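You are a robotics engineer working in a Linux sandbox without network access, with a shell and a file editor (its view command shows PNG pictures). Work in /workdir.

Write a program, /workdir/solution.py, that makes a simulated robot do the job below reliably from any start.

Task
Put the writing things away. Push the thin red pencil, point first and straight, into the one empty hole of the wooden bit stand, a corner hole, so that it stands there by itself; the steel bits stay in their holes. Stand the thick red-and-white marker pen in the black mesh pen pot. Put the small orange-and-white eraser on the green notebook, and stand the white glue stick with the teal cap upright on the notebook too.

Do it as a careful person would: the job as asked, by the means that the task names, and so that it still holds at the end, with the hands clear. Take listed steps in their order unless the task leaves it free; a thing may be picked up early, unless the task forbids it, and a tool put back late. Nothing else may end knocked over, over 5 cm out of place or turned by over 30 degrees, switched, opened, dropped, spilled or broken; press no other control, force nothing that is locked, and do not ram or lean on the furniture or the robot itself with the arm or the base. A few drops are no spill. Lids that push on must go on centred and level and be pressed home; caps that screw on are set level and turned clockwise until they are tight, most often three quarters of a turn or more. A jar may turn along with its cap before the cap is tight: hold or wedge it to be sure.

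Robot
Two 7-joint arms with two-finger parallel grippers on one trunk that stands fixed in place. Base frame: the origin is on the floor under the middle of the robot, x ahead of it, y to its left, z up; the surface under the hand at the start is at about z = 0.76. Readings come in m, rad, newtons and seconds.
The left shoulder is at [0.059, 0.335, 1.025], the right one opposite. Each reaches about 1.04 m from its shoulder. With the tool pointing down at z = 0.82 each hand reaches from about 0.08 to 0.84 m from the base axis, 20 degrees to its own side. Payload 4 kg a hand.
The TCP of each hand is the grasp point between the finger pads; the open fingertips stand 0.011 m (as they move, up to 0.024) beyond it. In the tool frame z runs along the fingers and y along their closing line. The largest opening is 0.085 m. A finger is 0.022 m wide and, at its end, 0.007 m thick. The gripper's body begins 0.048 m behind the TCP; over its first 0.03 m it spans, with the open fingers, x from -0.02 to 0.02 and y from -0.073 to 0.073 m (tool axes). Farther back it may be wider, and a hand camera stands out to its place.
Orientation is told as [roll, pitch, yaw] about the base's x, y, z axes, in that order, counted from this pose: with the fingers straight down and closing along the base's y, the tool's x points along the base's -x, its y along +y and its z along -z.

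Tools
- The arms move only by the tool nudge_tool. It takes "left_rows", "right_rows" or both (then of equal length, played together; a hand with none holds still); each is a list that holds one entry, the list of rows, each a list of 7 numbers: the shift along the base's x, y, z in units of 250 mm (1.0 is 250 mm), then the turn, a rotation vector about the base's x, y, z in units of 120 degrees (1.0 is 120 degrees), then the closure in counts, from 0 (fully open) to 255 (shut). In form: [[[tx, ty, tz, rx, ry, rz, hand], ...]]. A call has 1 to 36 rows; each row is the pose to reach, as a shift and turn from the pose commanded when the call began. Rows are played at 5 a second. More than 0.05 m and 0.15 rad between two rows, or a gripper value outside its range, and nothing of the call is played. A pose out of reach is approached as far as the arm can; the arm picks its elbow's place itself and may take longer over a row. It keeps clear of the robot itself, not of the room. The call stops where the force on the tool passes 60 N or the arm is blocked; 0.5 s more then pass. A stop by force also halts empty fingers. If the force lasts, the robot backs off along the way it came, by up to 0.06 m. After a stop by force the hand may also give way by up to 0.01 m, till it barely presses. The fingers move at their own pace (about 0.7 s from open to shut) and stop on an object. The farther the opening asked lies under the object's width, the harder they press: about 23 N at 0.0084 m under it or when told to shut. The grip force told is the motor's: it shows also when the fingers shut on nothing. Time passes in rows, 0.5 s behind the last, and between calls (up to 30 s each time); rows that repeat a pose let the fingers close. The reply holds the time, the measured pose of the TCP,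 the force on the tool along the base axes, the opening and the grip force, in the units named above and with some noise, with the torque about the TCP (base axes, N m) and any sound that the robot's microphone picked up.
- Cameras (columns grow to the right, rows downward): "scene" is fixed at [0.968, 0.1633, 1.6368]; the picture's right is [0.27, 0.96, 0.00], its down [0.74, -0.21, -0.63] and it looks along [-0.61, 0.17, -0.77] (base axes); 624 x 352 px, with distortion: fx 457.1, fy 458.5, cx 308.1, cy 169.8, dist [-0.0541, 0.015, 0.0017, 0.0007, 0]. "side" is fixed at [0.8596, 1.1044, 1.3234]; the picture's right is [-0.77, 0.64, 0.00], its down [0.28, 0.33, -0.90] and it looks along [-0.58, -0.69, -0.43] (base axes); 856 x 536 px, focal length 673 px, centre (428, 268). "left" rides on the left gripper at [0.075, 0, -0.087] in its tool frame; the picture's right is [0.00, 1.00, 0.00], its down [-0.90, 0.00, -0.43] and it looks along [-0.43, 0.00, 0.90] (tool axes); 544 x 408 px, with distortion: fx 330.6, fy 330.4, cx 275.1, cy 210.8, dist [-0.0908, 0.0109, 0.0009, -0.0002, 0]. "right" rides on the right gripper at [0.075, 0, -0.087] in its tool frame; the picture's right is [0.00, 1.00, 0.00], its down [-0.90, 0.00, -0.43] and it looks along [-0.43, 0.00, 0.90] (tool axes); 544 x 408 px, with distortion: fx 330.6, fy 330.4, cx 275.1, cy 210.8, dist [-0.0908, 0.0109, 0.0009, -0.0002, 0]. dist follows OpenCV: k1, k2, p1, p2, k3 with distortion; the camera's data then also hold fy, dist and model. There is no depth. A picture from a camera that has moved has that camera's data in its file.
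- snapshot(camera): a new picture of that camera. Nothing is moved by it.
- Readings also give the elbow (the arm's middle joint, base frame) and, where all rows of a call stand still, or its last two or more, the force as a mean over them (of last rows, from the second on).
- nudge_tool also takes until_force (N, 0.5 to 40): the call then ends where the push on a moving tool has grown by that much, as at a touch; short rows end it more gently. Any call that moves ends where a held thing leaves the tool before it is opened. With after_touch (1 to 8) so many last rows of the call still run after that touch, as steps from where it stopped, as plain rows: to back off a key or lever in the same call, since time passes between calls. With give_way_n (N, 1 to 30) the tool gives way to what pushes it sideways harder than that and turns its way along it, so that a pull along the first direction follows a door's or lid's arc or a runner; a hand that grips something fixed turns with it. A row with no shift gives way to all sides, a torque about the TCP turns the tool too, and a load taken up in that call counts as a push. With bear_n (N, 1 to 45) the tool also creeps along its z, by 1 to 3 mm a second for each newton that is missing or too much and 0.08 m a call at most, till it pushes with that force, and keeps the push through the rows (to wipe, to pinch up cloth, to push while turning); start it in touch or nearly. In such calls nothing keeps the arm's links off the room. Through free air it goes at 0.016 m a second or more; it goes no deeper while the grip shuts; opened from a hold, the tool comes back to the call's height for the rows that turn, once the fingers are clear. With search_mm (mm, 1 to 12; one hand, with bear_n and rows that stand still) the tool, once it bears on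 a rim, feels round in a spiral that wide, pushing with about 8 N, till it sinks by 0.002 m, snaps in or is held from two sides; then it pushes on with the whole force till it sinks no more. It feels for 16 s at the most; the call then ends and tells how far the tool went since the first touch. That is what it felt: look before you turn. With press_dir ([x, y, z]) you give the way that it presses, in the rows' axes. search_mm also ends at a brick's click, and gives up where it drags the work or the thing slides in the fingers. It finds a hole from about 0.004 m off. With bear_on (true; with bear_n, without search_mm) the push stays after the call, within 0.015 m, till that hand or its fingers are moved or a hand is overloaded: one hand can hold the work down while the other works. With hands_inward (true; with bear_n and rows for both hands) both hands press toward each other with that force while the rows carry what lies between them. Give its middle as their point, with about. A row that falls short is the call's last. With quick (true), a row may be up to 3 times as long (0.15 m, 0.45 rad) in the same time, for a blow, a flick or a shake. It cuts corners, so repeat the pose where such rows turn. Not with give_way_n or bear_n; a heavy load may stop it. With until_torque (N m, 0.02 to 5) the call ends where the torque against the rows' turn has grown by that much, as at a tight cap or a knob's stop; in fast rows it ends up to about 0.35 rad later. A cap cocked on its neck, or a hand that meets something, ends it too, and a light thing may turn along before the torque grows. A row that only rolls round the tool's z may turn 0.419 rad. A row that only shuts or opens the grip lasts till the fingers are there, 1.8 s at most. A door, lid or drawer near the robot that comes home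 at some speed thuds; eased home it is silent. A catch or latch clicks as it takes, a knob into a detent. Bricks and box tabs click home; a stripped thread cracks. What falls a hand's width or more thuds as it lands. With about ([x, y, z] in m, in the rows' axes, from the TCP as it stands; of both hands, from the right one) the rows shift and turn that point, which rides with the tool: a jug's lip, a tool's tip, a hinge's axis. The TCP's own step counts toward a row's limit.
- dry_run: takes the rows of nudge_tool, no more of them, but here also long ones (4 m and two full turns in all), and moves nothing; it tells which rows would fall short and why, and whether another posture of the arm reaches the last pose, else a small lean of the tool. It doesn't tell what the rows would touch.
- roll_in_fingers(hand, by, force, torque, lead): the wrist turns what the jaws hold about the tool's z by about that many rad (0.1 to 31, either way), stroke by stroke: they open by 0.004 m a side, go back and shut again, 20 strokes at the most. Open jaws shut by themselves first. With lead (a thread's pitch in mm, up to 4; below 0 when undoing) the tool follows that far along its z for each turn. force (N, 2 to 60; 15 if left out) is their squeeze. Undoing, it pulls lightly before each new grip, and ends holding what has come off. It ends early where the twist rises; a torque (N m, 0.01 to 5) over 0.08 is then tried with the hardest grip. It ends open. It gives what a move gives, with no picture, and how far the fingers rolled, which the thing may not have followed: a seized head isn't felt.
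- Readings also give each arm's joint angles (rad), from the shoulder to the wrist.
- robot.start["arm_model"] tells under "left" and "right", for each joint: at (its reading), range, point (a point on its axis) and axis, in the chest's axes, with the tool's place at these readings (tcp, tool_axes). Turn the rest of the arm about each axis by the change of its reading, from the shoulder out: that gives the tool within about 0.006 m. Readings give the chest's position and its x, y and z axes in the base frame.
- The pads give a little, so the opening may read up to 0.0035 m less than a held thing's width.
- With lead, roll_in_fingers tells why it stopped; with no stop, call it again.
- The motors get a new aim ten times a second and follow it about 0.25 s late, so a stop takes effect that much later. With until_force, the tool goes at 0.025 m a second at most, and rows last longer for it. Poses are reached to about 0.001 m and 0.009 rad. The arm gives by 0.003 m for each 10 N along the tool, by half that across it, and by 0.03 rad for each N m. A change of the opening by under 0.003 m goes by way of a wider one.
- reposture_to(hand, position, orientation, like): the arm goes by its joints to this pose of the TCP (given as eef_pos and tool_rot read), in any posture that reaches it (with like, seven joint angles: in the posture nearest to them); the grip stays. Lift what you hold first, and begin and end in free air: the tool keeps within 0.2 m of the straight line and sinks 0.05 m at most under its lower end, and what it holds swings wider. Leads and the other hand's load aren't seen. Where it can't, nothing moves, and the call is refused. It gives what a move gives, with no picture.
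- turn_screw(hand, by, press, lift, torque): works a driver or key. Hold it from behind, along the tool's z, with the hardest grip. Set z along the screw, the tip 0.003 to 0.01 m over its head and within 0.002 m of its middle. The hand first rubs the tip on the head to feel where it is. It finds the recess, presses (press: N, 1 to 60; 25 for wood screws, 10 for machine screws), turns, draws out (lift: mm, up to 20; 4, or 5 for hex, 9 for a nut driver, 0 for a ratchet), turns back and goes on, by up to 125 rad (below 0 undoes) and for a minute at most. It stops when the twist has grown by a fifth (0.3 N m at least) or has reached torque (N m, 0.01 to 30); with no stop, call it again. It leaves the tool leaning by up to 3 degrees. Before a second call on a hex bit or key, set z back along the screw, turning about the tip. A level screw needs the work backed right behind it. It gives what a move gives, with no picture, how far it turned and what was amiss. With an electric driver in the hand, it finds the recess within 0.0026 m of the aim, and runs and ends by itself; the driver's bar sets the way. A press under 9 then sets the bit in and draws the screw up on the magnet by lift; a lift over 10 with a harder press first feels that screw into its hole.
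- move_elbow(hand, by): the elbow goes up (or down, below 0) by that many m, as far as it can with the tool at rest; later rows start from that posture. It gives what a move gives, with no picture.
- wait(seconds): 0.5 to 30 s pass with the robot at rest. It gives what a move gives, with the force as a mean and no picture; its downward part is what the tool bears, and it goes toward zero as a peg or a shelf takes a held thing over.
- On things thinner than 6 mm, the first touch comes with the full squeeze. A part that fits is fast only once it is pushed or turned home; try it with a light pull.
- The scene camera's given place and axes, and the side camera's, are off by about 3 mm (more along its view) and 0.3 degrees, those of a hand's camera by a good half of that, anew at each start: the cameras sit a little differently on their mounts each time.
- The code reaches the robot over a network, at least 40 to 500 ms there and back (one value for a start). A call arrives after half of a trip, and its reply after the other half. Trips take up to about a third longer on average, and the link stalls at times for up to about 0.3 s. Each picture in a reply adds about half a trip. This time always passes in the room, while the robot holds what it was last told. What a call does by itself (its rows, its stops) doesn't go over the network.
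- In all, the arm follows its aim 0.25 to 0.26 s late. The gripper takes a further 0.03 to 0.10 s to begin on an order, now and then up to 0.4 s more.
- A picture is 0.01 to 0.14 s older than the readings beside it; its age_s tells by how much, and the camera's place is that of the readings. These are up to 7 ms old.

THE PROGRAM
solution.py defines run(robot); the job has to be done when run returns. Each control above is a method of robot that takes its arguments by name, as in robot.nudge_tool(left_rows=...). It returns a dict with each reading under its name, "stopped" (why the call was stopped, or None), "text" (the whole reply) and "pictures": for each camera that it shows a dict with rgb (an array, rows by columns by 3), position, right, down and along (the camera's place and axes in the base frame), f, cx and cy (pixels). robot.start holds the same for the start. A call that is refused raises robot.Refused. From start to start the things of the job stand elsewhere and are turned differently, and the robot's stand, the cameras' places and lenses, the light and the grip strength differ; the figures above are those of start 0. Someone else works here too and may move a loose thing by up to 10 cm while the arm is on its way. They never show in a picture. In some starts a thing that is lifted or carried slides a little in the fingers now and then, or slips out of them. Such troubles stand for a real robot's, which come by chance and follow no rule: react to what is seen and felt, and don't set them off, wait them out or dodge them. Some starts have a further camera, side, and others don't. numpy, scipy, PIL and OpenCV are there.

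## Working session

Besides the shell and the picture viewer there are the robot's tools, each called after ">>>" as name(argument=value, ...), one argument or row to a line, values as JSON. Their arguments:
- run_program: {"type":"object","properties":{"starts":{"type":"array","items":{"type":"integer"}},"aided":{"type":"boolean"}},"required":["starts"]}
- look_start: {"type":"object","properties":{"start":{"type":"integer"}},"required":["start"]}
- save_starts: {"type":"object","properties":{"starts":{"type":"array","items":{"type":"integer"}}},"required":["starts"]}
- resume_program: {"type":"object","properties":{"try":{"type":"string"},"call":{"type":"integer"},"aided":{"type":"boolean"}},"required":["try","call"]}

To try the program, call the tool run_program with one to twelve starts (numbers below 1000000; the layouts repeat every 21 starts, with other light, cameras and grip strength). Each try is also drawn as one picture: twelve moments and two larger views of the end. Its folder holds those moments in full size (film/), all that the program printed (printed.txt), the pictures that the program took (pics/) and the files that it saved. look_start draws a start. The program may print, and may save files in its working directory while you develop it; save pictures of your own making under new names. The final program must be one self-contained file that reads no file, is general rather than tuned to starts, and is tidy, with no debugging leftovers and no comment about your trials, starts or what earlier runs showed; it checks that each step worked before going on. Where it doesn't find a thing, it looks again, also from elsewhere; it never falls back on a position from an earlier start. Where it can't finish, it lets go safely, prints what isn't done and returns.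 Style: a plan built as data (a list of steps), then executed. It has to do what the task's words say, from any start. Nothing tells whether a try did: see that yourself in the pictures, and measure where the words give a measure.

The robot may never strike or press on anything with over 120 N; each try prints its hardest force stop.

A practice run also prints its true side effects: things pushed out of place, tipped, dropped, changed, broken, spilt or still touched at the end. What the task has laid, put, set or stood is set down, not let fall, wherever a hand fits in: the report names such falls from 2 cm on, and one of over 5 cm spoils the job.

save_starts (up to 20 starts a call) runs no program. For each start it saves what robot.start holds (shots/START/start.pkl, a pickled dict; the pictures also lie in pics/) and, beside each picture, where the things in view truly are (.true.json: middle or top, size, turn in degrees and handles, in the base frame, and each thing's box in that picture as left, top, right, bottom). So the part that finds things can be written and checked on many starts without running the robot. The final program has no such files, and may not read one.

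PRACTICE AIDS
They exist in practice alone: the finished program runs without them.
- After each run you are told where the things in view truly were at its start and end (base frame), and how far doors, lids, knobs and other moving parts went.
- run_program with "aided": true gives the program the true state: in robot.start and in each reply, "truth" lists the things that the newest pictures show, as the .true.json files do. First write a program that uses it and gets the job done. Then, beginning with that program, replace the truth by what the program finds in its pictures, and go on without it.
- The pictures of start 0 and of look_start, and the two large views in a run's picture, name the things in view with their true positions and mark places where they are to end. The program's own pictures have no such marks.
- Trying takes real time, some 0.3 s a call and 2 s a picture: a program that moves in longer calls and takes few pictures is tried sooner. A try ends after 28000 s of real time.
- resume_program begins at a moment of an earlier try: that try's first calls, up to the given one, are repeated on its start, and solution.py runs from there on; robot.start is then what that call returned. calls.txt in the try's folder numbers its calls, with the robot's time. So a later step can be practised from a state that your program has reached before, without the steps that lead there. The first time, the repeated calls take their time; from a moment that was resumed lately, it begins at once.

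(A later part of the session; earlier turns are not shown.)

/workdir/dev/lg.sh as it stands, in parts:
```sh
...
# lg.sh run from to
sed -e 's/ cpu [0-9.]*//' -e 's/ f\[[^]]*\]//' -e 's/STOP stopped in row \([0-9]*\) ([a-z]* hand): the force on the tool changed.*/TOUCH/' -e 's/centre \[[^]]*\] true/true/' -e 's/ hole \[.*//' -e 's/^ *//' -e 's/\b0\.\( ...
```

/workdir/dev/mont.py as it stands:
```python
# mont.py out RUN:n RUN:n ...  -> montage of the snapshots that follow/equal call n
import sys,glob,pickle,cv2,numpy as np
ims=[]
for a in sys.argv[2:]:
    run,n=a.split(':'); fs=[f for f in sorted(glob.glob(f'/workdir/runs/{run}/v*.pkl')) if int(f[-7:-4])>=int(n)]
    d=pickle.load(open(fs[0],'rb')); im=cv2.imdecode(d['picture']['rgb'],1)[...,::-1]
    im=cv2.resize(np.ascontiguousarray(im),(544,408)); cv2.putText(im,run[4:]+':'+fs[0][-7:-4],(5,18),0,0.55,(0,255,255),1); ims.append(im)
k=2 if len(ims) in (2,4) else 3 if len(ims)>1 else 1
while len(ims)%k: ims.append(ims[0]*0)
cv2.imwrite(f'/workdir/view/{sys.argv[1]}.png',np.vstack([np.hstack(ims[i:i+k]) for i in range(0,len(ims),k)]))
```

>>> run_program(
  starts=[4,7,35,53,54,119,120,125,130],
  aided=true,
)

```text
start 4: the program ran to its end; ended at 221 s after 164 calls; force stops 0; side effects: none; picture: runs/040_start4/film.png
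truly, at the start (base frame, m): pencil middle [0.509, 0.057, 0.764], turned -135.0 degrees; stand hole for the size eight star bit top [0.626, 0.05, 0.77], turned -135.0 degrees; marker pen middle [0.651, 0.198, 0.769], turned -135.0 degrees; pen pot middle [0.414, -0.187, 0.809], turned 49.0 degrees; eraser middle [0.843, 0.456, 0.766], turned -116.0 degrees; notebook middle [0.919, -0.022, 0.766], turned -51.0 degrees; glue stick middle [0.365, -0.133, 0.808], turned -35.0 degrees; small cross bit middle [0.558, -0.018, 0.783], turned -45.0 degrees; narrow flat bit middle [0.576, -0.036, 0.783], turned -45.0 degrees; size twenty star bit middle [0.575, -0.001, 0.783], turned -45.0 degrees; four millimetre hex bit middle [0.593, -0.019, 0.783], turned -45.0 degrees; right slotted screw middle [0.564, -0.261, 0.777], turned -129.0 degrees; screw test block middle [0.587, -0.233, 0.77], turned -129.0 degrees; size fifteen star bit middle [0.592, 0.016, 0.783], turned -45.0 degrees; three millimetre hex bit middle [0.61, -0.002, 0.783], turned -45.0 degrees; bit stand middle [0.601, 0.007, 0.769], turned -135.0 degrees
truly, at the end (base frame, m): pencil middle [0.627, 0.043, 0.856], turned 101.0 degrees; stand hole for the size eight star bit top [0.626, 0.048, 0.77], turned -136.0 degrees; marker pen middle [0.41, -0.194, 0.831], turned -56.0 degrees; pen pot middle [0.414, -0.187, 0.809], turned 49.0 degrees; eraser middle [0.867, -0.036, 0.779], turned 160.0 degrees; notebook middle [0.919, -0.022, 0.766], turned -51.0 degrees; glue stick middle [0.922, 0.014, 0.821], turned 19.0 degrees; right lamp switch middle [0.571, -0.947, 1.124], turned to 9.0 degrees (shut -9.0, open 9.0); ring light switch middle [0.61, -0.907, 1.124], turned to 9.0 degrees (shut -9.0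, open 9.0); left lamp switch middle [0.65, -0.868, 1.124], turned to 9.0 degrees (shut -9.0, open 9.0)
truly, parts that move: right lamp switch turns from -9 (shut) to 9 (open) degrees: 9 at the start, 9 to 9 on the way, 9 at the end; ring light switch turns from -9 (shut) to 9 (open) degrees: 9 at the start, 9 to 9 on the way, 9 at the end; left lamp switch turns from -9 (shut) to 9 (open) degrees: 9 at the start, 9 to 9 on the way, 9 at the end
  the pencil slipped out of the fingers
  the marker slipped out of the fingers
  the marker slipped out of the fingers
  the eraser slipped out of the fingers

start 7: the program ran to its end; ended at 192 s after 122 calls; force stops 0; side effects: none; picture: runs/040_start7/film.png
truly, at the start (base frame, m): pencil middle [0.544, 0.092, 0.764], turned -135.0 degrees; stand hole for the size eight star bit top [0.661, 0.086, 0.77], turned -135.0 degrees; marker pen middle [0.686, 0.233, 0.769], turned -135.0 degrees; pen pot middle [0.38, -0.02, 0.809], turned -106.0 degrees; eraser middle [0.928, 0.424, 0.766], turned 153.0 degrees; notebook middle [0.9, 0.192, 0.766], turned -37.0 degrees; glue stick middle [0.417, -0.112, 0.808], turned -82.0 degrees; small cross bit middle [0.593, 0.018, 0.783], turned -45.0 degrees; narrow flat bit middle [0.612, -0.001, 0.783], turned -45.0 degrees
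truly, at the end (base frame, m): pencil middle [0.663, 0.078, 0.856], turned 102.0 degrees; stand hole for the size eight star bit top [0.662, 0.082, 0.77], turned -136.0 degrees; marker pen middle [0.379, -0.015, 0.831], turned -114.0 degrees; pen pot middle [0.38, -0.02, 0.809], turned -106.0 degrees; eraser middle [0.932, 0.232, 0.779], turned 173.0 degrees; notebook middle [0.9, 0.192, 0.766], turned -37.0 degrees; glue stick middle [0.847, 0.172, 0.821], turned -179.0 degrees; right lamp switch middle [0.606, -0.911, 1.124], turned to 9.0 degrees (shut -9.0, open 9.0); ring light switch middle [0.646, -0.872, 1.124], turned to 9.0 degrees (shut -9.0, open 9.0)
truly, parts that move: right lamp switch turns from -9 (shut) to 9 (open) degrees: 9 at the start, 9 to 9 on the way, 9 at the end; ring light switch turns from -9 (shut) to 9 (open) degrees: 9 at the start, 9 to 9 on the way, 9 at the end
  the eraser slipped out of the fingers

start 35: the program ran to its end; ended at 201 s after 162 calls; force stops 0; side effects: none; picture: runs/040_start35/film.png
truly, at the start (base frame, m): pencil middle [0.509, 0.057, 0.764], turned -135.0 degrees; stand hole for the size eight star bit top [0.626, 0.05, 0.77], turned -135.0 degrees; marker pen middle [0.651, 0.198, 0.769], turned -135.0 degrees; pen pot middle [0.335, -0.171, 0.809], turned -73.0 degrees; eraser middle [0.727, 0.27, 0.766], turned 126.0 degrees; notebook middle [0.868, -0.03, 0.766], turned 54.0 degrees; glue stick middle [0.495, 0.089, 0.808], turned 123.0 degrees; small cross bit middle [0.558, -0.018, 0.783], turned -45.0 degrees; narrow flat bit middle [0.576, -0.036, 0.783], turned -45.0 degrees; left slotted screw middle [0.579, -0.243, 0.777], turned -129.0 degrees; right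 slotted screw middle [0.564, -0.261, 0.777], turned -129.0 degrees; screw test block middle [0.587, -0.233, 0.77], turned -129.0 degrees; size twenty star bit middle [0.575, -0.001, 0.783], turned -45.0 degrees; four millimetre hex bit middle [0.593, -0.019, 0.783], turned -45.0 degrees; size fifteen star bit middle [0.592, 0.016, 0.783], turned -45.0 degrees; three millimetre hex bit middle [0.61, -0.002, 0.783], turned -45.0 degrees
truly, at the end (base frame, m): pencil middle [0.621, 0.052, 0.856], turned -14.0 degrees; stand hole for the size eight star bit top [0.625, 0.051, 0.77], turned -134.0 degrees; marker pen middle [0.336, -0.176, 0.831], turned -141.0 degrees; pen pot middle [0.335, -0.171, 0.809], turned -73.0 degrees; eraser middle [0.831, 0.002, 0.779], turned 113.0 degrees; notebook middle [0.868, -0.03, 0.766], turned 54.0 degrees; glue stick middle [0.892, -0.047, 0.821], turned -168.0 degrees; right lamp switch middle [0.571, -0.947, 1.124], turned to 9.0 degrees (shut -9.0, open 9.0); ring light switch middle [0.61, -0.907, 1.124], turned to 9.0 degrees (shut -9.0, open 9.0); left lamp switch middle [0.65, -0.868, 1.124], turned to 9.0 degrees (shut -9.0, open 9.0)
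truly, parts that move: right lamp switch turns from -9 (shut) to 9 (open) degrees: 9 at the start, 9 to 9 on the way, 9 at the end; ring light switch turns from -9 (shut) to 9 (open) degrees: 9 at the start, 9 to 9 on the way, 9 at the end; left lamp switch turns from -9 (shut) to 9 (open) degrees: 9 at the start, 9 to 9 on the way, 9 at the end
  the marker slipped out of the fingers
  the eraser slipped out of the fingers

start 53: the program ran to its end; ended at 178 s after 132 calls; force stops 0; side effects: none; picture: runs/040_start53/film.png
truly, at the start (base frame, m): pencil middle [0.42, 0.4, 0.764], turned -90.0 degrees; stand hole for the size eight star bit top [0.507, 0.478, 0.77], turned -90.0 degrees; marker pen middle [0.42, 0.6, 0.769], turned -90.0 degrees; pen pot middle [0.497, 0.101, 0.809], turned 36.0 degrees; eraser middle [0.429, 0.833, 0.766], turned -17.0 degrees; notebook middle [0.703, 0.67, 0.766], turned -87.0 degrees; glue stick middle [0.469, 0.259, 0.808], turned 85.0 degrees; size ten star bit middle [0.507, 0.454, 0.783], turned 0.0 degrees; size fifteen star bit middle [0.507, 0.43, 0.783], turned 0.0 degrees; size twenty star bit middle [0.507, 0.406, 0.783], turned 0.0 degrees; two millimetre hex bit middle [0.533, 0.478, 0.783], turned 0.0 degrees; two and a half millimetre hex bit middle [0.533, 0.454, 0.783], turned 0.0 degrees; small cross bit middle [0.507, 0.382, 0.783], turned 0.0 degrees; three millimetre hex bit middle [0.533, 0.43, 0.783], turned 0.0 degrees; four millimetre hex bit middle [0.533, 0.406, 0.783], turned 0.0 degrees; bit stand middle [0.52, 0.43, 0.769], turned -90.0 degrees
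truly, at the end (base frame, m): pencil middle [0.511, 0.481, 0.856], turned -144.0 degrees; stand hole for the size eight star bit top [0.509, 0.478, 0.77], turned -91.0 degrees; marker pen middle [0.497, 0.104, 0.831], turned 51.0 degrees; pen pot middle [0.497, 0.101, 0.809], turned 36.0 degrees; eraser middle [0.649, 0.658, 0.779], turned -40.0 degrees; notebook middle [0.703, 0.67, 0.766], turned -87.0 degrees; glue stick middle [0.729, 0.672, 0.821], turned -160.0 degrees
  the marker slipped out of the fingers
  the glue slipped out of the fingers

start 54: the program ran to its end; ended at 287 s after 201 calls; force stops 0; side effects: none; picture: runs/040_start54/film.png
truly, at the start (base frame, m): pencil middle [0.32, 0.45, 0.764], turned -90.0 degrees; stand hole for the size eight star bit top [0.407, 0.528, 0.77], turned -90.0 degrees; marker pen middle [0.32, 0.65, 0.769], turned -90.0 degrees; pen pot middle [0.33, 0.221, 0.809], turned 152.0 degrees; eraser middle [0.355, 0.925, 0.766], turned -94.0 degrees; notebook middle [0.676, 0.694, 0.766], turned 113.0 degrees; glue stick middle [0.441, 0.154, 0.808], turned 51.0 degrees; small cross bit middle [0.407, 0.432, 0.783], turned 0.0 degrees; size twenty star bit middle [0.407, 0.456, 0.783], turned 0.0 degrees; size fifteen star bit middle [0.407, 0.48, 0.783], turned 0.0 degrees; narrow flat bit middle [0.433, 0.432, 0.783], turned 0.0 degrees; four millimetre hex bit middle [0.433, 0.456, 0.783], turned 0.0 degrees; size ten star bit middle [0.407, 0.504, 0.783], turned 0.0 degrees; three millimetre hex bit middle [0.433, 0.48, 0.783], turned 0.0 degrees; bit stand middle [0.42, 0.48, 0.769], turned -90.0 degrees; two and a half millimetre hex bit middle [0.433, 0.504, 0.783],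 turned 0.0 degrees
truly, at the end (base frame, m): pencil middle [0.404, 0.531, 0.856], turned -45.0 degrees; stand hole for the size eight star bit top [0.407, 0.528, 0.77], turned -90.0 degrees; marker pen middle [0.331, 0.223, 0.831], turned 149.0 degrees; pen pot middle [0.33, 0.221, 0.809], turned 152.0 degrees; eraser middle [0.649, 0.682, 0.779], turned -156.0 degrees; notebook middle [0.676, 0.694, 0.766], turned 113.0 degrees; glue stick middle [0.721, 0.714, 0.821], turned 24.0 degrees
  the marker slipped out of the fingers
  the marker doesn't stay where it was seen
  the eraser slipped out of the fingers

start 119: the program ran to its end; ended at 203 s after 122 calls; force stops 0; side effects: none; picture: runs/040_start119/film.png
truly, at the start (base frame, m): pencil middle [0.509, 0.057, 0.764], turned -135.0 degrees; stand hole for the size eight star bit top [0.626, 0.05, 0.77], turned -135.0 degrees; marker pen middle [0.651, 0.198, 0.769], turned -135.0 degrees; pen pot middle [0.335, -0.171, 0.809], turned -73.0 degrees; eraser middle [0.727, 0.27, 0.766], turned 126.0 degrees; notebook middle [0.868, -0.03, 0.766], turned 54.0 degrees; glue stick middle [0.495, 0.089, 0.808], turned 123.0 degrees; right slotted screw middle [0.564, -0.261, 0.777], turned -129.0 degrees; left slotted screw middle [0.579, -0.243, 0.777], turned -129.0 degrees; screw test block middle [0.587, -0.233, 0.77], turned -129.0 degrees; left cross screw middle [0.61, -0.205, 0.777], turned -129.0 degrees; small cross bit middle [0.558, -0.018, 0.783], turned -45.0 degrees; narrow flat bit middle [0.576, -0.036, 0.783], turned -45.0 degrees; four millimetre hex bit middle [0.593, -0.019, 0.783], turned -45.0 degrees; size twenty star bit middle [0.575, -0.001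, 0.783], turned -45.0 degrees; magnetic bit handle middle [0.678, -0.162, 0.771], turned -44.0 degrees
truly, at the end (base frame, m): pencil middle [0.622, 0.051, 0.856], turned -24.0 degrees; stand hole for the size eight star bit top [0.626, 0.051, 0.77], turned -135.0 degrees; marker pen middle [0.329, -0.176, 0.831], turned -135.0 degrees; pen pot middle [0.335, -0.171, 0.809], turned -73.0 degrees; eraser middle [0.831, 0.001, 0.779], turned 129.0 degrees; notebook middle [0.868, -0.03, 0.766], turned 54.0 degrees; glue stick middle [0.884, -0.043, 0.821], turned -168.0 degrees; right lamp switch middle [0.571, -0.947, 1.124], turned to 9.0 degrees (shut -9.0, open 9.0); ring light switch middle [0.61, -0.907, 1.124], turned to 9.0 degrees (shut -9.0, open 9.0); left lamp switch middle [0.65, -0.868, 1.124], turned to 9.0 degrees (shut -9.0, open 9.0)
truly, parts that move: right lamp switch turns from -9 (shut) to 9 (open) degrees: 9 at the start, 9 to 9 on the way, 9 at the end; ring light switch turns from -9 (shut) to 9 (open) degrees: 9 at the start, 9 to 9 on the way, 9 at the end; left lamp switch turns from -9 (shut) to 9 (open) degrees: 9 at the start, 9 to 9 on the way, 9 at the end
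  the marker slipped out of the fingers

start 120: the program ran to its end; ended at 225 s after 174 calls; force stops 0; side effects: none; picture: runs/040_start120/film.png
truly, at the start (base frame, m): pencil middle [0.544, -0.049, 0.764], turned -135.0 degrees; stand hole for the size eight star bit top [0.661, -0.056, 0.77], turned -135.0 degrees; marker pen middle [0.686, 0.092, 0.769], turned -135.0 degrees; pen pot middle [0.537, -0.262, 0.809], turned -13.0 degrees; eraser middle [0.776, 0.228, 0.766], turned -57.0 degrees; notebook middle [0.875, 0.006, 0.766], turned 49.0 degrees; glue stick middle [0.531, -0.012, 0.808], turned -165.0 degrees; size ten star bit middle [0.644, -0.073, 0.783], turned -45.0 degrees; size fifteen star bit middle [0.627, -0.09, 0.783], turned -45.0 degrees; size twenty star bit middle [0.61, -0.107, 0.783], turned -45.0 degrees; small cross bit middle [0.593, -0.124, 0.783], turned -45.0 degrees; bit stand middle [0.636, -0.099, 0.769], turned -135.0 degrees; two and a half millimetre hex bit middle [0.663, -0.091, 0.783], turned -45.0 degrees; three millimetre hex bit middle [0.646, -0.108, 0.783], turned -45.0 degrees; four millimetre hex bit middle [0.629, -0.125, 0.783], turned -45.0 degrees; narrow flat bit middle [0.612, -0.142, 0.783], turned -45.0 degrees
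truly, at the end (base frame, m): pencil middle [0.663, -0.06, 0.856], turned 112.0 degrees; stand hole for the size eight star bit top [0.662, -0.057, 0.77], turned -135.0 degrees; marker pen middle [0.535, -0.266, 0.831], turned -48.0 degrees; pen pot middle [0.537, -0.262, 0.809], turned -13.0 degrees; eraser middle [0.841, 0.045, 0.779], turned -55.0 degrees; notebook middle [0.875, 0.006, 0.766], turned 49.0 degrees; glue stick middle [0.895, -0.006, 0.821], turned -116.0 degrees
  the pencil slipped out of the fingers
  the pencil slipped out of the fingers
  the pencil slipped out of the fingers
  the fingers met something on their way down to the pencil
  the fingers met something on their way down to the pencil
  the fingers met something on their way down to the pencil

start 125: the program ran to its end; ended at 233 s after 181 calls; force stops 0; side effects: none; picture: runs/040_start125/film.png
truly, at the start (base frame, m): pencil middle [0.509, -0.014, 0.764], turned -135.0 degrees; stand hole for the size eight star bit top [0.626, -0.021, 0.77], turned -135.0 degrees; marker pen middle [0.651, 0.127, 0.769], turned -135.0 degrees; pen pot middle [0.445, -0.242, 0.809], turned 59.0 degrees; eraser middle [0.706, 0.245, 0.766], turned 24.0 degrees; notebook middle [0.849, -0.091, 0.766], turned -130.0 degrees; glue stick middle [0.513, -0.059, 0.808], turned -147.0 degrees; right slotted screw middle [0.564, -0.332, 0.777], turned -129.0 degrees; left slotted screw middle [0.579, -0.313, 0.777], turned -129.0 degrees; right cross screw middle [0.594, -0.295, 0.777], turned -129.0 degrees; left cross screw middle [0.61, -0.276, 0.777], turned -129.0 degrees; screw test block middle [0.587, -0.304, 0.77], turned -129.0 degrees; narrow flat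 bit middle [0.576, -0.107, 0.783], turned -45.0 degrees; small cross bit middle [0.558, -0.088, 0.783], turned -45.0 degrees; four millimetre hex bit middle [0.593, -0.09, 0.783], turned -45.0 degrees; magnetic bit handle middle [0.678, -0.233, 0.771], turned -44.0 degrees
truly, at the end (base frame, m): pencil middle [0.63, -0.031, 0.856], turned 102.0 degrees; stand hole for the size eight star bit top [0.63, -0.027, 0.77], turned -139.0 degrees; marker pen middle [0.443, -0.244, 0.831], turned -101.0 degrees; pen pot middle [0.445, -0.242, 0.809], turned 59.0 degrees; eraser middle [0.828, -0.041, 0.779], turned -25.0 degrees; notebook middle [0.849, -0.091, 0.766], turned -130.0 degrees; glue stick middle [0.829, -0.116, 0.821], turned -161.0 degrees; right lamp switch middle [0.571, -1.018, 1.124], turned to 9.0 degrees (shut -9.0, open 9.0); ring light switch middle [0.61, -0.978, 1.124], turned to 9.0 degrees (shut -9.0, open 9.0)
truly, parts that move: right lamp switch turns from -9 (shut) to 9 (open) degrees: 9 at the start, 9 to 9 on the way, 9 at the end; ring light switch turns from -9 (shut) to 9 (open) degrees: 9 at the start, 9 to 9 on the way, 9 at the end
  the pencil slipped out of the fingers

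start 130: the program ran to its end; ended at 232 s after 166 calls; force stops 0; side effects: none; picture: runs/040_start130/film.png
truly, at the start (base frame, m): pencil middle [0.509, 0.057, 0.764], turned -135.0 degrees; stand hole for the size eight star bit top [0.626, 0.05, 0.77], turned -135.0 degrees; marker pen middle [0.651, 0.198, 0.769], turned -135.0 degrees; pen pot middle [0.414, -0.187, 0.809], turned 49.0 degrees; eraser middle [0.843, 0.456, 0.766], turned -116.0 degrees; notebook middle [0.919, -0.022, 0.766], turned -51.0 degrees; glue stick middle [0.365, -0.133, 0.808], turned -35.0 degrees; small cross bit middle [0.558, -0.018, 0.783], turned -45.0 degrees; narrow flat bit middle [0.576, -0.036, 0.783], turned -45.0 degrees; screw test block middle [0.587, -0.233, 0.77], turned -129.0 degrees; four millimetre hex bit middle [0.593, -0.019, 0.783], turned -45.0 degrees; size twenty star bit middle [0.575, -0.001, 0.783], turned -45.0 degrees; size fifteen star bit middle [0.592, 0.016, 0.783], turned -45.0 degrees; three millimetre hex bit middle [0.61, -0.002, 0.783], turned -45.0 degrees; magnetic bit handle middle [0.678, -0.162, 0.771], turned -44.0 degrees; bit stand middle [0.601, 0.007, 0.769], turned -135.0 degrees
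truly, at the end (base frame, m): pencil middle [0.629, 0.043, 0.856], turned 104.0 degrees; stand hole for the size eight star bit top [0.628, 0.047, 0.77], turned -137.0 degrees; marker pen middle [0.414, -0.185, 0.831], turned -168.0 degrees; pen pot middle [0.414, -0.187, 0.809], turned 49.0 degrees; eraser middle [0.864, -0.029, 0.779], turned 157.0 degrees; notebook middle [0.919, -0.022, 0.766], turned -51.0 degrees; glue stick middle [0.922, 0.009, 0.821], turned -21.0 degrees; right lamp switch middle [0.571, -0.947, 1.124], turned to 9.0 degrees (shut -9.0, open 9.0); ring light switch middle [0.61, -0.907, 1.124], turned to 9.0 degrees (shut -9.0, open 9.0); left lamp switch middle [0.65, -0.868, 1.124], turned to 9.0 degrees (shut -9.0, open 9.0)
truly, parts that move: right lamp switch turns from -9 (shut) to 9 (open) degrees: 9 at the start, 9 to 9 on the way, 9 at the end; ring light switch turns from -9 (shut) to 9 (open) degrees: 9 at the start, 9 to 9 on the way, 9 at the end; left lamp switch turns from -9 (shut) to 9 (open) degrees: 9 at the start, 9 to 9 on the way, 9 at the end
  the fingers missed the pencil
  the marker slipped out of the fingers
  the marker slipped out of the fingers
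  the eraser slipped out of the fingers
```

```bash
cd /workdir; L=runs/040_start120/log.txt; n=$(grep -n ">>>.*slipped" $L | sed -n 3p | cut -d: -f1); m=$(grep -n ">>>.*met some" $L | sed -n 3p | cut -d: -f1); sed -n "$((n-1)),$((m+1))p" $L | grep -v -E "snap|best_route|see (notebook|pot|stand|glue|marker|eraser)" | sed -e 's/ cpu [0-9.]*//' -e 's/ q\[[^]]*\]//' | cut -c1-150; grep -E "TRUTH pencil|best_grip.*0076" $L | tail -8 | cut -c1-130; grep -n ">>>.*met some" $L
```

```text
#50 t62.3 nudge l n17 p[0.6063 -0.0016 0.9161] y-122 t10 w0.0001 f[-1.8 -2.6 -0.1] STOP stopped in row 8 (left hand): the held thing left the tool; th
>>>   the pencil slipped out of the fingers
#51 t63.5 nudge l n1 p[0.6065 -0.0005 0.9160] y-121 t10 w0.0301 f[1.0 0.3 0.7]
#52 t65.2 nudge l n5 p[0.6063 -0.0009 0.9852] y-121 t10 w0.0301 f[0.0 0.1 0.7]
      TRUTH pencil [0.587 0.004 0.764] -> [0.604 0.029 0.764] yaw -120.0->-109.0 tilt 144 z [0.758, 0.769]
    see pencil 0.99 [0.606 0.031] err [2 2 -0] -0.1
    best_grip left [0.63 0.09 0.79 -1.90 0.79] w0.0076 cost 17.6
#55 t67.9 nudge l n7 p[0.6470 0.1462 0.8729] y-109 t40 w0.0338 f[-0.1 -0.5 -0.1]
    see pencil 0.99 [0.606 0.031] err [2 2 -0] -0.3
    best_grip left [0.63 0.09 0.79 -1.91 0.79] w0.0076 cost 17.7
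#58 t70.3 nudge l n5 p[0.6275 0.0907 0.8045] y-109 t45 w0.0338 f[-0.1 0.3 0.0]
    see pencil 0.97 [0.606 0.031] err [2 2 -0] 0.1
    best_grip left [0.63 0.09 0.79 -1.90 0.79] w0.0076 cost 17.4
#60 t72.9 nudge l n10 uf p[0.6252 0.0887 0.7920] y-109 t45 w0.0338 f[-0.1 -0.3 0.7] STOP stopped in row 8 (left hand): the force on the tool changed b
>>>   the fingers met something on their way down to the pencil
#61 t74.5 nudge l n5 p[0.6249 0.0874 0.8624] y-109 t45 w0.0338 f[0.4 0.0 0.4]
    best_grip left [0.63 0.09 0.79 -1.90 0.79] w0.0076 cost 17.4
#63 t77.0 nudge l n8 p[0.6229 0.0845 0.9174] y-109 t12 w0.0338 f[0.6 -0.3 0.1]
    see pencil 0.99 [0.607 0.031] err [3 2 -0] 0.4
    best_grip left [0.63 0.09 0.79 -1.90 0.79] w0.0076 cost 17.4
#66 t79.9 nudge l n8 p[0.6268 0.0885 0.8034] y-109 t45 w0.0338 f[-0.4 0.5 0.0]
    see pencil 0.96 [0.606 0.031] err [2 2 -0] 0.1
    best_grip left [0.63 0.09 0.79 -1.90 0.79] w0.0076 cost 17.3
#68 t82.1 nudge l n9 uf p[0.6282 0.0882 0.7930] y-109 t45 w0.0338 f[-0.6 1.2 0.6] STOP stopped in row 7 (left hand): the force on the tool changed by 
>>>   the fingers met something on their way down to the pencil
#69 t83.7 nudge l n5 p[0.6260 0.0882 0.8631] y-109 t45 w0.0338 f[0.5 -0.2 0.1]
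    best_grip left [0.63 0.09 0.79 -1.90 0.79] w0.0076 cost 17.3
#71 t86.2 nudge l n8 p[0.6241 0.0849 0.9176] y-109 t12 w0.0338 f[0.5 -0.3 0.1]
    see pencil 1.00 [0.607 0.031] err [3 2 -0] -0.1
    best_grip left [0.63 0.09 0.79 -1.90 0.79] w0.0076 cost 17.3
#74 t89.1 nudge l n8 p[0.6283 0.0894 0.8041] y-109 t45 w0.0338 f[0.0 0.5 0.2]
    see pencil 0.97 [0.606 0.031] err [2 2 -0] 0.1
    best_grip left [0.63 0.09 0.79 -1.90 0.79] w0.0076 cost 17.2
#76 t91.6 nudge l n10 uf p[0.6276 0.0887 0.7923] y-109 t45 w0.0338 f[0.5 -0.2 0.9] STOP stopped in row 8 (left hand): the force on the tool changed by
>>>   the fingers met something on their way down to the pencil
#77 t93.2 nudge l n5 p[0.6259 0.0882 0.8622] y-109 t45 w0.0338 f[-0.4 -0.3 0.0]
    best_grip left [0.63 0.09 0.79 -1.90 0.79] w0.0076 cost 17.2 cpu 0.1
    best_grip left [0.62 0.07 0.79 -1.90 0.79] w0.0076 cost 8.0 cpu 0.0
    best_grip left [0.62 0.07 0.79 -1.90 0.79] w0.0076 cost 8.0 cpu 0.0
    best_grip left [0.62 0.07 0.79 -1.90 0.79] w0.0076 cost 8.0 cpu 0.0
      TRUTH pencil [0.606 0.029 0.764] -> [0.607 -0.063 0.892] yaw -109.0->109.0 tilt 89 z [0.806, 0.978]
      TRUTH pencil [0.607 -0.063 0.892] -> [0.658 -0.047 0.865] yaw 109.0->68.0 tilt 89 z [0.779, 0.951]
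      TRUTH pencil [0.658 -0.047 0.865] -> [0.663 -0.056 0.856] yaw 68.0->163.0 tilt 90 z [0.77, 0.942]
      TRUTH pencil [0.663 -0.056 0.856] -> [0.663 -0.060 0.856] yaw 163.0->123.0 tilt 89 z [0.77, 0.942]
109:>>>   the fingers met something on their way down to the pencil
123:>>>   the fingers met something on their way down to the pencil
137:>>>   the fingers met something on their way down to the pencil
```

```bash
cd /workdir && python3 dev/mont.py out 040_start120:56 040_start120:59; L=runs/040_start120/log.txt; grep -E "uf p.*t45 w0.0338" $L | cut -c1-120; grep -E "best_grip.*0076" $L | head -12 | cut -c1-70; echo; L=runs/040_start130/log.txt; n=$(grep -n ">>>.*missed" $L | cut -d: -f1); sed -n "$((n-12)),$((n+5))p" $L | grep -v -E "snap|best_route" | sed -e 's/ cpu [0-9.]*//' -e 's/ q\[[^]]*\]//' | cut -c1-130; echo;  L=runs/040_start54/log.txt; n=$(grep -n ">>>.*marker slipped" $L | cut -d: -f1); m=$(grep -n ">>>.*stay" $L | cut -d: -f1); sed -n "$n,$((m+12))p" $L | grep -E "marker|best_grip|dry" | sed -e 's/ cpu [0-9.]*//' | cut -c1-110
```

```text
#60 t72.9 nudge l n10 uf p[0.6252 0.0887 0.7920] y-109 t45 w0.0338 f[-0.1 -0.3 0.7] q[-0.5 1.1 -0.3 1.2 2.0] STOP stoppe
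#68 t82.1 nudge l n9 uf p[0.6282 0.0882 0.7930] y-109 t45 w0.0338 f[-0.6 1.2 0.6] q[-0.5 1.0 -0.3 1.2 2.0] STOP stopped 
#76 t91.6 nudge l n10 uf p[0.6276 0.0887 0.7923] y-109 t45 w0.0338 f[0.5 -0.2 0.9] q[-0.6 1.0 -0.3 1.2 1.9] STOP stopped
    best_grip left [0.58 -0.01 0.79 -2.36 0.79] w0.0076 cost 13.1 cpu 
    best_grip left [0.59 -0.01 0.79 -2.37 0.79] w0.0076 cost 12.8 cpu 
    best_grip left [0.59 -0.00 0.79 -2.35 0.79] w0.0076 cost 12.8 cpu 
    best_grip left [0.60 -0.00 0.79 -2.36 0.79] w0.0076 cost 12.3 cpu 
    best_grip left [0.60 -0.00 0.79 -2.35 0.79] w0.0076 cost 12.3 cpu 
    best_grip left [0.59 -0.00 0.79 -2.34 0.79] w0.0076 cost 11.8 cpu 
    best_grip left [0.61 0.04 0.79 -2.08 0.79] w0.0076 cost 15.8 cpu 0
    best_grip left [0.61 0.04 0.79 -2.08 0.79] w0.0076 cost 15.9 cpu 0
    best_grip left [0.61 0.04 0.79 -2.07 0.79] w0.0076 cost 15.8 cpu 0
    best_grip left [0.63 0.09 0.79 -1.90 0.79] w0.0076 cost 17.6 cpu 0
    best_grip left [0.63 0.09 0.79 -1.91 0.79] w0.0076 cost 17.7 cpu 0
    best_grip left [0.63 0.09 0.79 -1.90 0.79] w0.0076 cost 17.4 cpu 0

#18 t27.5 nudge l n8 p[0.6264 0.1108 0.9164] y-134 t12 w0.034 f[0.6 0.0 0.5]
    see pencil 1.00 [0.588 0.067] err [0 1 -0] -0.1
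    best_grip left [0.62 0.10 0.79 -2.32 0.79] w0.0076 cost 13.5
#21 t30.6 nudge l n8 p[0.6170 0.0999 0.8058] y-133 t45 w0.034 f[0.1 -0.1 0.3]
    see pencil 0.95 [0.588 0.068] err [-0 2 -0] 0.4
    best_grip left [0.62 0.10 0.79 -2.32 0.79] w0.0076 cost 12.9
#23 t33.4 nudge l n10 uf p[0.6171 0.0995 0.7893] y-132 t45 w0.034 f[0.6 -0.3 0.1] STOP stopped in row 8 (left hand): the force on 
#24 t34.6 nudge l n1 p[0.6185 0.0994 0.7921] y-132 t45 w0.0003 f[-0.1 -0.1 3.7]
#25 t36.0 nudge l n1 p[0.6178 0.0986 0.7899] y-132 t45 w0.0341 f[-0.9 -0.4 -0.3]
>>>   the fingers missed the pencil
#26 t37.6 nudge l n5 p[0.6173 0.0999 0.8607] y-132 t45 w0.0341 f[-0.3 0.7 0.4]
      TRUTH pencil [0.588 0.066 0.764] -> [0.592 0.062 0.764] yaw -133.0->-133.0 tilt 112 z [0.759, 0.769]
    see pencil 1.00 [0.593 0.064] err [1 2 -0] 0.4
    best_grip left [0.63 0.11 0.79 -2.32 0.79] w0.0076 cost 17.0

>>>   the marker slipped out of the fingers
      TRUTH marker [0.320 0.650 0.769] -> [0.434 0.329 0.827] yaw -90.0->-110.0 tilt 90 z [0.76, 0.895]
    see marker 0.75 [0.414 0.264] err [-20 -65 -58] 7.4
    best_grip left [0.43 0.32 0.79 -1.79 0.61] w0.018 cost 9.1
    LOST marker 0.66 shows 0.50 err [40 21 -58] -43.4
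    see marker 0.71 [0.444 0.227] err [10 -102 -58] -154.6
    best_grip left [0.44 0.28 0.79 -1.48 0.61] w0.018 cost 8.4
    LOST marker 0.65 shows 1.00 err [-9 44 -58] 27.5
    see marker 0.70 [0.376 0.720] err [-58 391 -58] 38.9
    best_grip left [0.36 0.78 0.79 -1.24 0.79] w0.018 cost 6.3
    LOST marker None
    see marker 0.72 [0.459 0.297] err [25 -32 -58] -115.9
    best_grip left [0.50 0.25 0.79 2.34 0.79] w0.018 cost 3.7
    LOST marker 0.60 shows 0.57 err [-36 36 -58] 64.8
    see marker 0.77 [0.459 0.297] err [25 -32 -58] -115.9
    best_grip left [0.50 0.25 0.79 2.34 0.79] w0.018 cost 3.7
    LOST marker 0.64 shows 0.86 err [21 -1 -58] 55.3
    see marker 0.71 [0.824 0.314] err [390 -15 -58] -91.0
    best_grip left [0.77 0.34 0.79 -0.37 0.79] w0.018 cost 4.1
    LOST marker None
    see marker 0.73 [0.459 0.297] err [25 -32 -58] -115.9
    best_grip left [0.50 0.25 0.79 2.34 0.79] w0.018 cost 3.7
    LOST marker 0.70 shows 0.71 err [-31 36 -58] 61.3
    see marker 0.73 [0.408 0.358] err [-26 29 -58] 60.3
    best_grip left [0.45 0.31 0.79 2.27 0.79] w0.018 cost 3.6
    LOST marker 0.72 shows 1.00 err [66 -74 -58] 63.7
    see marker 0.70 [0.467 0.288] err [33 -41 -58] -119.5
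    best_grip left [0.43 0.33 0.79 -0.86 0.61] w0.018 cost 10.9
    LOST marker 0.65 shows 0.57 err [5 46 -58] 21.9
    see marker 0.74 [0.444 0.227] err [10 -102 -58] -154.8
    best_grip left [0.44 0.28 0.79 -1.48 0.61] w0.018 cost 8.4
    see marker 0.72 [0.388 0.326] err [-46 -3 -58] 83.2
>>>   the marker doesn't stay where it was seen
    best_grip left [0.44 0.30 0.79 2.67 0.79] w0.018 cost 4.8
    LOST marker 0.74 shows 0.36 err [88 11 -58] -61.4
    see marker 0.74 [0.522 0.338] err [88 9 -58] -64.5
    best_grip left [0.58 0.34 0.79 -3.04 0.61] w0.018 cost 15.8
```

View /workdir/view/out.png

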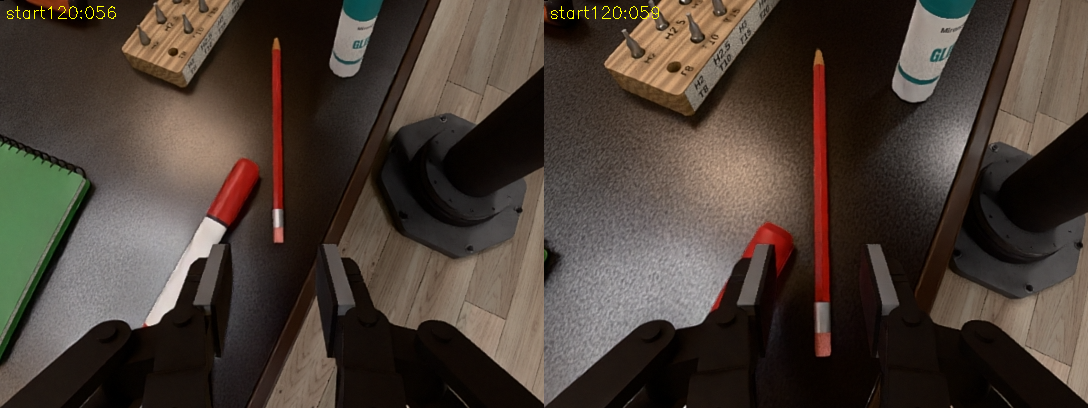

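```bash
cd /workdir && python3 dev/mont.py out 040_start130:19 040_start130:22; grep -hE "uf p.*t45 w0.03[34]" runs/04*/log.txt runs/03[89]*/log.txt | sed -E 's/.* p\[[^ ]* [^ ]* ([^]]*)\].*/\1/' | sort | uniq -c | tr '\n' ' '; echo; grep -E "TRUTH (marker|pencil)" runs/040_start130/log.txt | head -3; grep -E "TRUTH marker" runs/040_start54/log.txt; grep -B4 -A3 "TRUTH stand" runs/040_start125/log.txt | grep -v snap | cut -c1-140 | head -40
```

```text
      6 0.7840      11 0.7841      11 0.7842       9 0.7843       1 0.7844       1 0.7893       1 0.7920       1 0.7923       1 0.7930 
      TRUTH pencil [0.509 0.057 0.764] -> [0.588 0.066 0.764] yaw -135.0->-133.0 tilt 0 z [0.76, 0.768]
      TRUTH pencil [0.588 0.066 0.764] -> [0.592 0.062 0.764] yaw -133.0->-133.0 tilt 112 z [0.759, 0.769]
      TRUTH pencil [0.591 0.063 0.764] -> [0.576 0.024 0.891] yaw -133.0->114.0 tilt 90 z [0.805, 0.977]
      TRUTH marker [0.320 0.650 0.769] -> [0.434 0.329 0.827] yaw -90.0->-110.0 tilt 90 z [0.76, 0.895]
      TRUTH marker [0.434 0.329 0.827] -> [0.376 0.367 0.770] yaw -110.0->-34.0 tilt 108 z [0.757, 0.783]
      TRUTH marker [0.376 0.367 0.770] -> [0.433 0.336 0.963] yaw -34.0->-57.0 tilt 91 z [0.895, 1.031]
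      TRUTH marker [0.433 0.336 0.963] -> [0.331 0.223 0.831] yaw -57.0->149.0 tilt 90 z [0.764, 0.899]
#114 t157.7 nudge l n8 p[0.5578 -0.0334 0.9335] y-174 t-55 w0.0332 f[0.1 0.6 0.6] q[0.2 1.8 1.4 0.8 0.9]
#115 t159.3 nudge l n5 p[0.6158 -0.0277 0.8940] y-174 t-55 w0.0332 f[-0.1 -0.1 0.5] q[0.2 1.7 1.5 0.6 0.9]
#116 t160.4 nudge l n1 p[0.6157 -0.0279 0.8944] y-174 t-55 w0.0067 f[0.3 0.8 0.8] q[0.2 1.7 1.5 0.6 0.8]
      TRUTH stand [0.601 -0.064 0.769] -> [0.602 -0.068 0.769] yaw -135.0->-138.0 tilt 0 z [0.76, 0.779]
    paint_ends [-67.97 71.79 2.75 -1.68] cpu 0.0
#118 t161.9 nudge l n4 p[0.6149 -0.0283 0.9393] y-174 t-55 w0.0067 f[-2.0 0.1 -0.2] q[0.2 1.7 1.4 0.7 1.0]
    best_route to [0.50 -0.06 0.87 0.00 -0.95] cost 279.9 cpu 0.2
```

View /workdir/view/out.png

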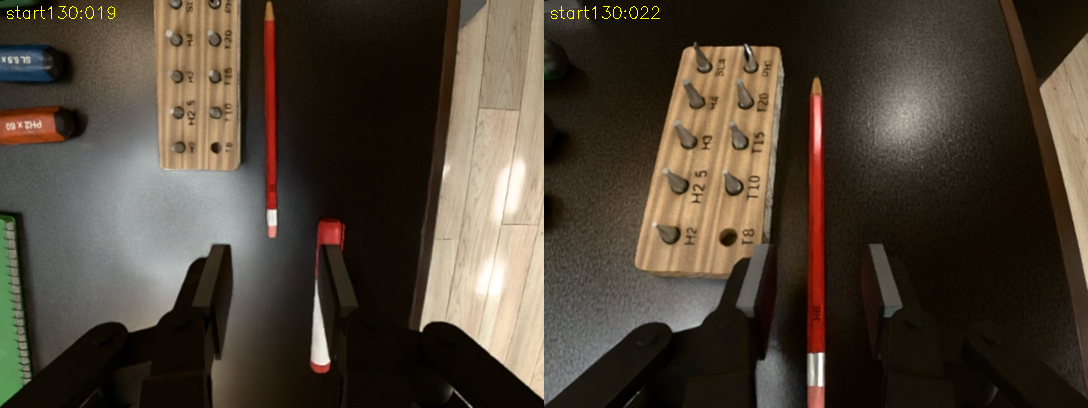

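```bash
cd /workdir && L=runs/040_start125/log.txt; grep -n -E "TRUTH (pencil|stand)|>>>|find_in_hole|WATCH|see pencil.*up" $L | sed -e 's/ cpu [0-9.]*//' -e 's/ centre.*//' | cut -c1-120 | sed -n 1,48p; echo; n=$(grep -n "^#114 " $L | cut -d: -f1); sed -n "$((n-3)),$((n+28))p" $L | grep -v -E "snap|paint" | sed -e 's/ cpu [0-9.]*//' -e 's/ f\[[^]]*\]//' | cut -c1-130
```

```text
42:      TRUTH pencil [0.509 -0.015 0.764] -> [0.575 -0.042 0.890] yaw -136.0->145.0 tilt 90 z [0.804, 0.976]
47:    WATCH lean [1.52 -0.71] tip [0.5727 -0.0406 0.8036]
51:      TRUTH pencil [0.575 -0.042 0.890] -> [0.620 -0.015 0.865] yaw 145.0->117.0 tilt 90 z [0.779, 0.951]
53:    WATCH lean [0.98 -1.15] tip [0.6183 -0.0125 0.7782]
58:      TRUTH pencil [0.620 -0.015 0.865] -> [0.627 -0.022 0.856] yaw 117.0->144.0 tilt 90 z [0.77, 0.942]
60:    WATCH lean [1.09 -0.58] tip [0.6251 -0.0209 0.7692]
63:    WATCH lean [1.13 -0.61] tip [0.6251 -0.0209 0.7692]
67:      TRUTH pencil [0.627 -0.022 0.856] -> [0.626 -0.025 0.856] yaw 144.0->96.0 tilt 91 z [0.77, 0.942]
69:    WATCH lean [0.19 -1.91] tip [0.6261 -0.0216 0.7690]
73:    WATCH lean [0.61 -2.18] tip [0.6259 -0.0219 0.7690]
74:    see pencil 1.00 [0.626 -0.025] up err [0 1 -1]
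83:    find_in_hole 0.72 lean [0.000 -0.035] err [1 1 -1]
84:    see pencil 0.72 [0.627 -0.025] up err [1 1 -1]
86:    find_in_hole 0.78 lean [0.004 -0.035] err [3 -0 -1]
87:    see pencil 0.78 [0.629 -0.026] up err [3 -0 -1]
179:    find_in_hole 0.62 lean [0.034 -0.043] err [-3 -2 -1]
180:    find_in_hole 0.89 lean [-0.281 -0.390] err [-25 -31 -12]
184:    find_in_hole 0.68 lean [0.335 -0.141] err [29 -8 -7]
190:    find_in_hole 0.69 lean [0.322 -0.145] err [29 -8 -7]
191:    see pencil 0.69 [0.655 -0.034] up err [29 -8 -7]
198:    find_in_hole 0.72 lean [0.004 -0.035] err [1 1 -1]
199:    see pencil 0.72 [0.627 -0.025] up err [1 1 -1]
206:      TRUTH stand [0.601 -0.064 0.769] -> [0.602 -0.068 0.769] yaw -135.0->-138.0 tilt 0 z [0.76, 0.779]
213:>>>   the pencil slipped out of the fingers
216:      TRUTH pencil [0.627 -0.027 0.856] -> [0.653 0.020 0.764] yaw 4.0->-179.0 tilt 0 z [0.76, 0.768]
263:      TRUTH pencil [0.653 0.020 0.764] -> [0.507 -0.016 0.764] yaw -179.0->-135.0 tilt 18 z [0.759, 0.769]
279:      TRUTH pencil [0.506 -0.015 0.764] -> [0.576 -0.041 0.891] yaw -134.0->124.0 tilt 90 z [0.805, 0.977]
284:    WATCH lean [0.29 -0.11] tip [0.5764 -0.0408 0.8034]
288:      TRUTH pencil [0.576 -0.041 0.891] -> [0.623 -0.019 0.865] yaw 124.0->78.0 tilt 90 z [0.779, 0.951]
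290:    WATCH lean [-0.10 -0.83] tip [0.6228 -0.0170 0.7775]
295:      TRUTH pencil [0.623 -0.019 0.865] -> [0.631 -0.027 0.856] yaw 78.0->158.0 tilt 89 z [0.77, 0.942]
297:    WATCH lean [0.78 -0.42] tip [0.6293 -0.0255 0.7686]
300:    WATCH lean [0.86 -0.28] tip [0.6290 -0.0258 0.7686]
304:      TRUTH pencil [0.631 -0.027 0.856] -> [0.630 -0.031 0.856] yaw 158.0->104.0 tilt 90 z [0.77, 0.942]
306:    WATCH lean [0.19 -1.80] tip [0.6301 -0.0273 0.7682]
310:    WATCH lean [0.17 -1.89] tip [0.6303 -0.0273 0.7680]
311:    see pencil 1.00 [0.630 -0.030] up err [0 1 -2]
320:    find_in_hole 0.72 lean [0.008 -0.039] err [2 1 -2]
321:    see pencil 0.72 [0.632 -0.030] up err [2 1 -2]
323:    find_in_hole 0.69 lean [0.420 -0.230] err [37 -16 -12]
327:    find_in_hole 0.73 lean [0.016 -0.020] err [2 1 -2]
328:    see pencil 0.73 [0.632 -0.030] up err [2 1 -2]
333:    find_in_hole 0.70 lean [0.022 -0.039] err [-4 -3 -2]
334:    see pencil 0.70 [0.626 -0.034] up err [-4 -3 -2]

    see pencil 0.72 [0.627 -0.025] up err [1 1 -1]
    best_grip left [0.61 -0.03 0.89 3.25 -0.96] w0.0076 cost 3.3
    best_route to [0.56 -0.03 0.93 -3.03 -0.96] cost 1.7
#114 t157.7 nudge l n8 p[0.5578 -0.0334 0.9335] y-174 t-55 w0.0332 q[0.2 1.8 1.4 0.8 0.9]
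#115 t159.3 nudge l n5 p[0.6158 -0.0277 0.8940] y-174 t-55 w0.0332 q[0.2 1.7 1.5 0.6 0.9]
#116 t160.4 nudge l n1 p[0.6157 -0.0279 0.8944] y-174 t-55 w0.0067 q[0.2 1.7 1.5 0.6 0.8]
      TRUTH stand [0.601 -0.064 0.769] -> [0.602 -0.068 0.769] yaw -135.0->-138.0 tilt 0 z [0.76, 0.779]
#118 t161.9 nudge l n4 p[0.6149 -0.0283 0.9393] y-174 t-55 w0.0067 q[0.2 1.7 1.4 0.7 1.0]
    best_route to [0.50 -0.06 0.87 0.00 -0.95] cost 279.9
    best_route to [0.50 -0.06 0.87 0.00 -0.95] cost 279.9
    best_route to [0.50 -0.06 0.87 0.00 -0.95] cost 279.9
#119 t165.0 nudge l n13 p[0.4625 0.0688 1.1221] y-174 t-23 w0.0 q[-0.2 1.5 0.4 1.2 2.2] STOP stopped in row 10 (left hand): the he
>>>   the pencil slipped out of the fingers
#120 t166.2 nudge l n1 p[0.4630 0.0679 1.1217] y-174 t-23 w0.0301 q[-0.2 1.5 0.4 1.2 2.2]
      TRUTH pencil [0.627 -0.027 0.856] -> [0.653 0.020 0.764] yaw 4.0->-179.0 tilt 0 z [0.76, 0.768]
    see pencil 0.93 [0.649 0.016] err [-4 -4 -0] 0.1
    best_grip left [0.66 0.02 0.79 -3.12 0.61] w0.0076 cost 331.7
    best_route to [0.62 0.01 0.97 -2.88 -0.20] cost 1.5
#125 t169.5 nudge l n8 p[0.6244 0.0083 0.9688] y-164 t-12 w0.0301 q[-0.2 0.9 0.3 1.3 2.2]
    see pencil 0.99 [0.655 0.021] err [2 1 -0] -0.1
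    best_grip left [0.67 0.02 0.79 -3.13 0.61] w0.0076 cost 335.3
    best_grip left [0.69 0.02 0.79 -3.13 0.00] w0.0076 cost 3.3
    best_route to [0.65 0.02 0.93 -3.13 -0.20] cost 0.6
#128 t171.8 nudge l n5 p[0.6460 0.0212 0.9270] y-180 t-12 w0.0339 q[-0.2 1.0 0.3 1.1 2.5]
    see pencil 0.95 [0.655 0.022] err [2 2 -0] -0.4
```

```bash
cd /workdir && sed -n 176,198p runs/040_start125/log.txt | grep -E "snap|find_in_hole" | cut -c1-80; python3 dev/mont.py out 040_start125:100 040_start125:103 040_start125:109 040_start125:112
```

```text
#101 snap scene
#102 snap side
    find_in_hole 0.62 lean [0.034 -0.043] err [-3 -2 -1] cpu 0.0
    find_in_hole 0.89 lean [-0.281 -0.390] err [-25 -31 -12] cpu 0.0
#105 snap left
    find_in_hole 0.68 lean [0.335 -0.141] err [29 -8 -7] cpu 0.0
#106 snap left
    find_in_hole 0.69 lean [0.322 -0.145] err [29 -8 -7] cpu 0.0
#109 snap left
#112 snap left
    find_in_hole 0.72 lean [0.004 -0.035] err [1 1 -1] cpu 0.0
```

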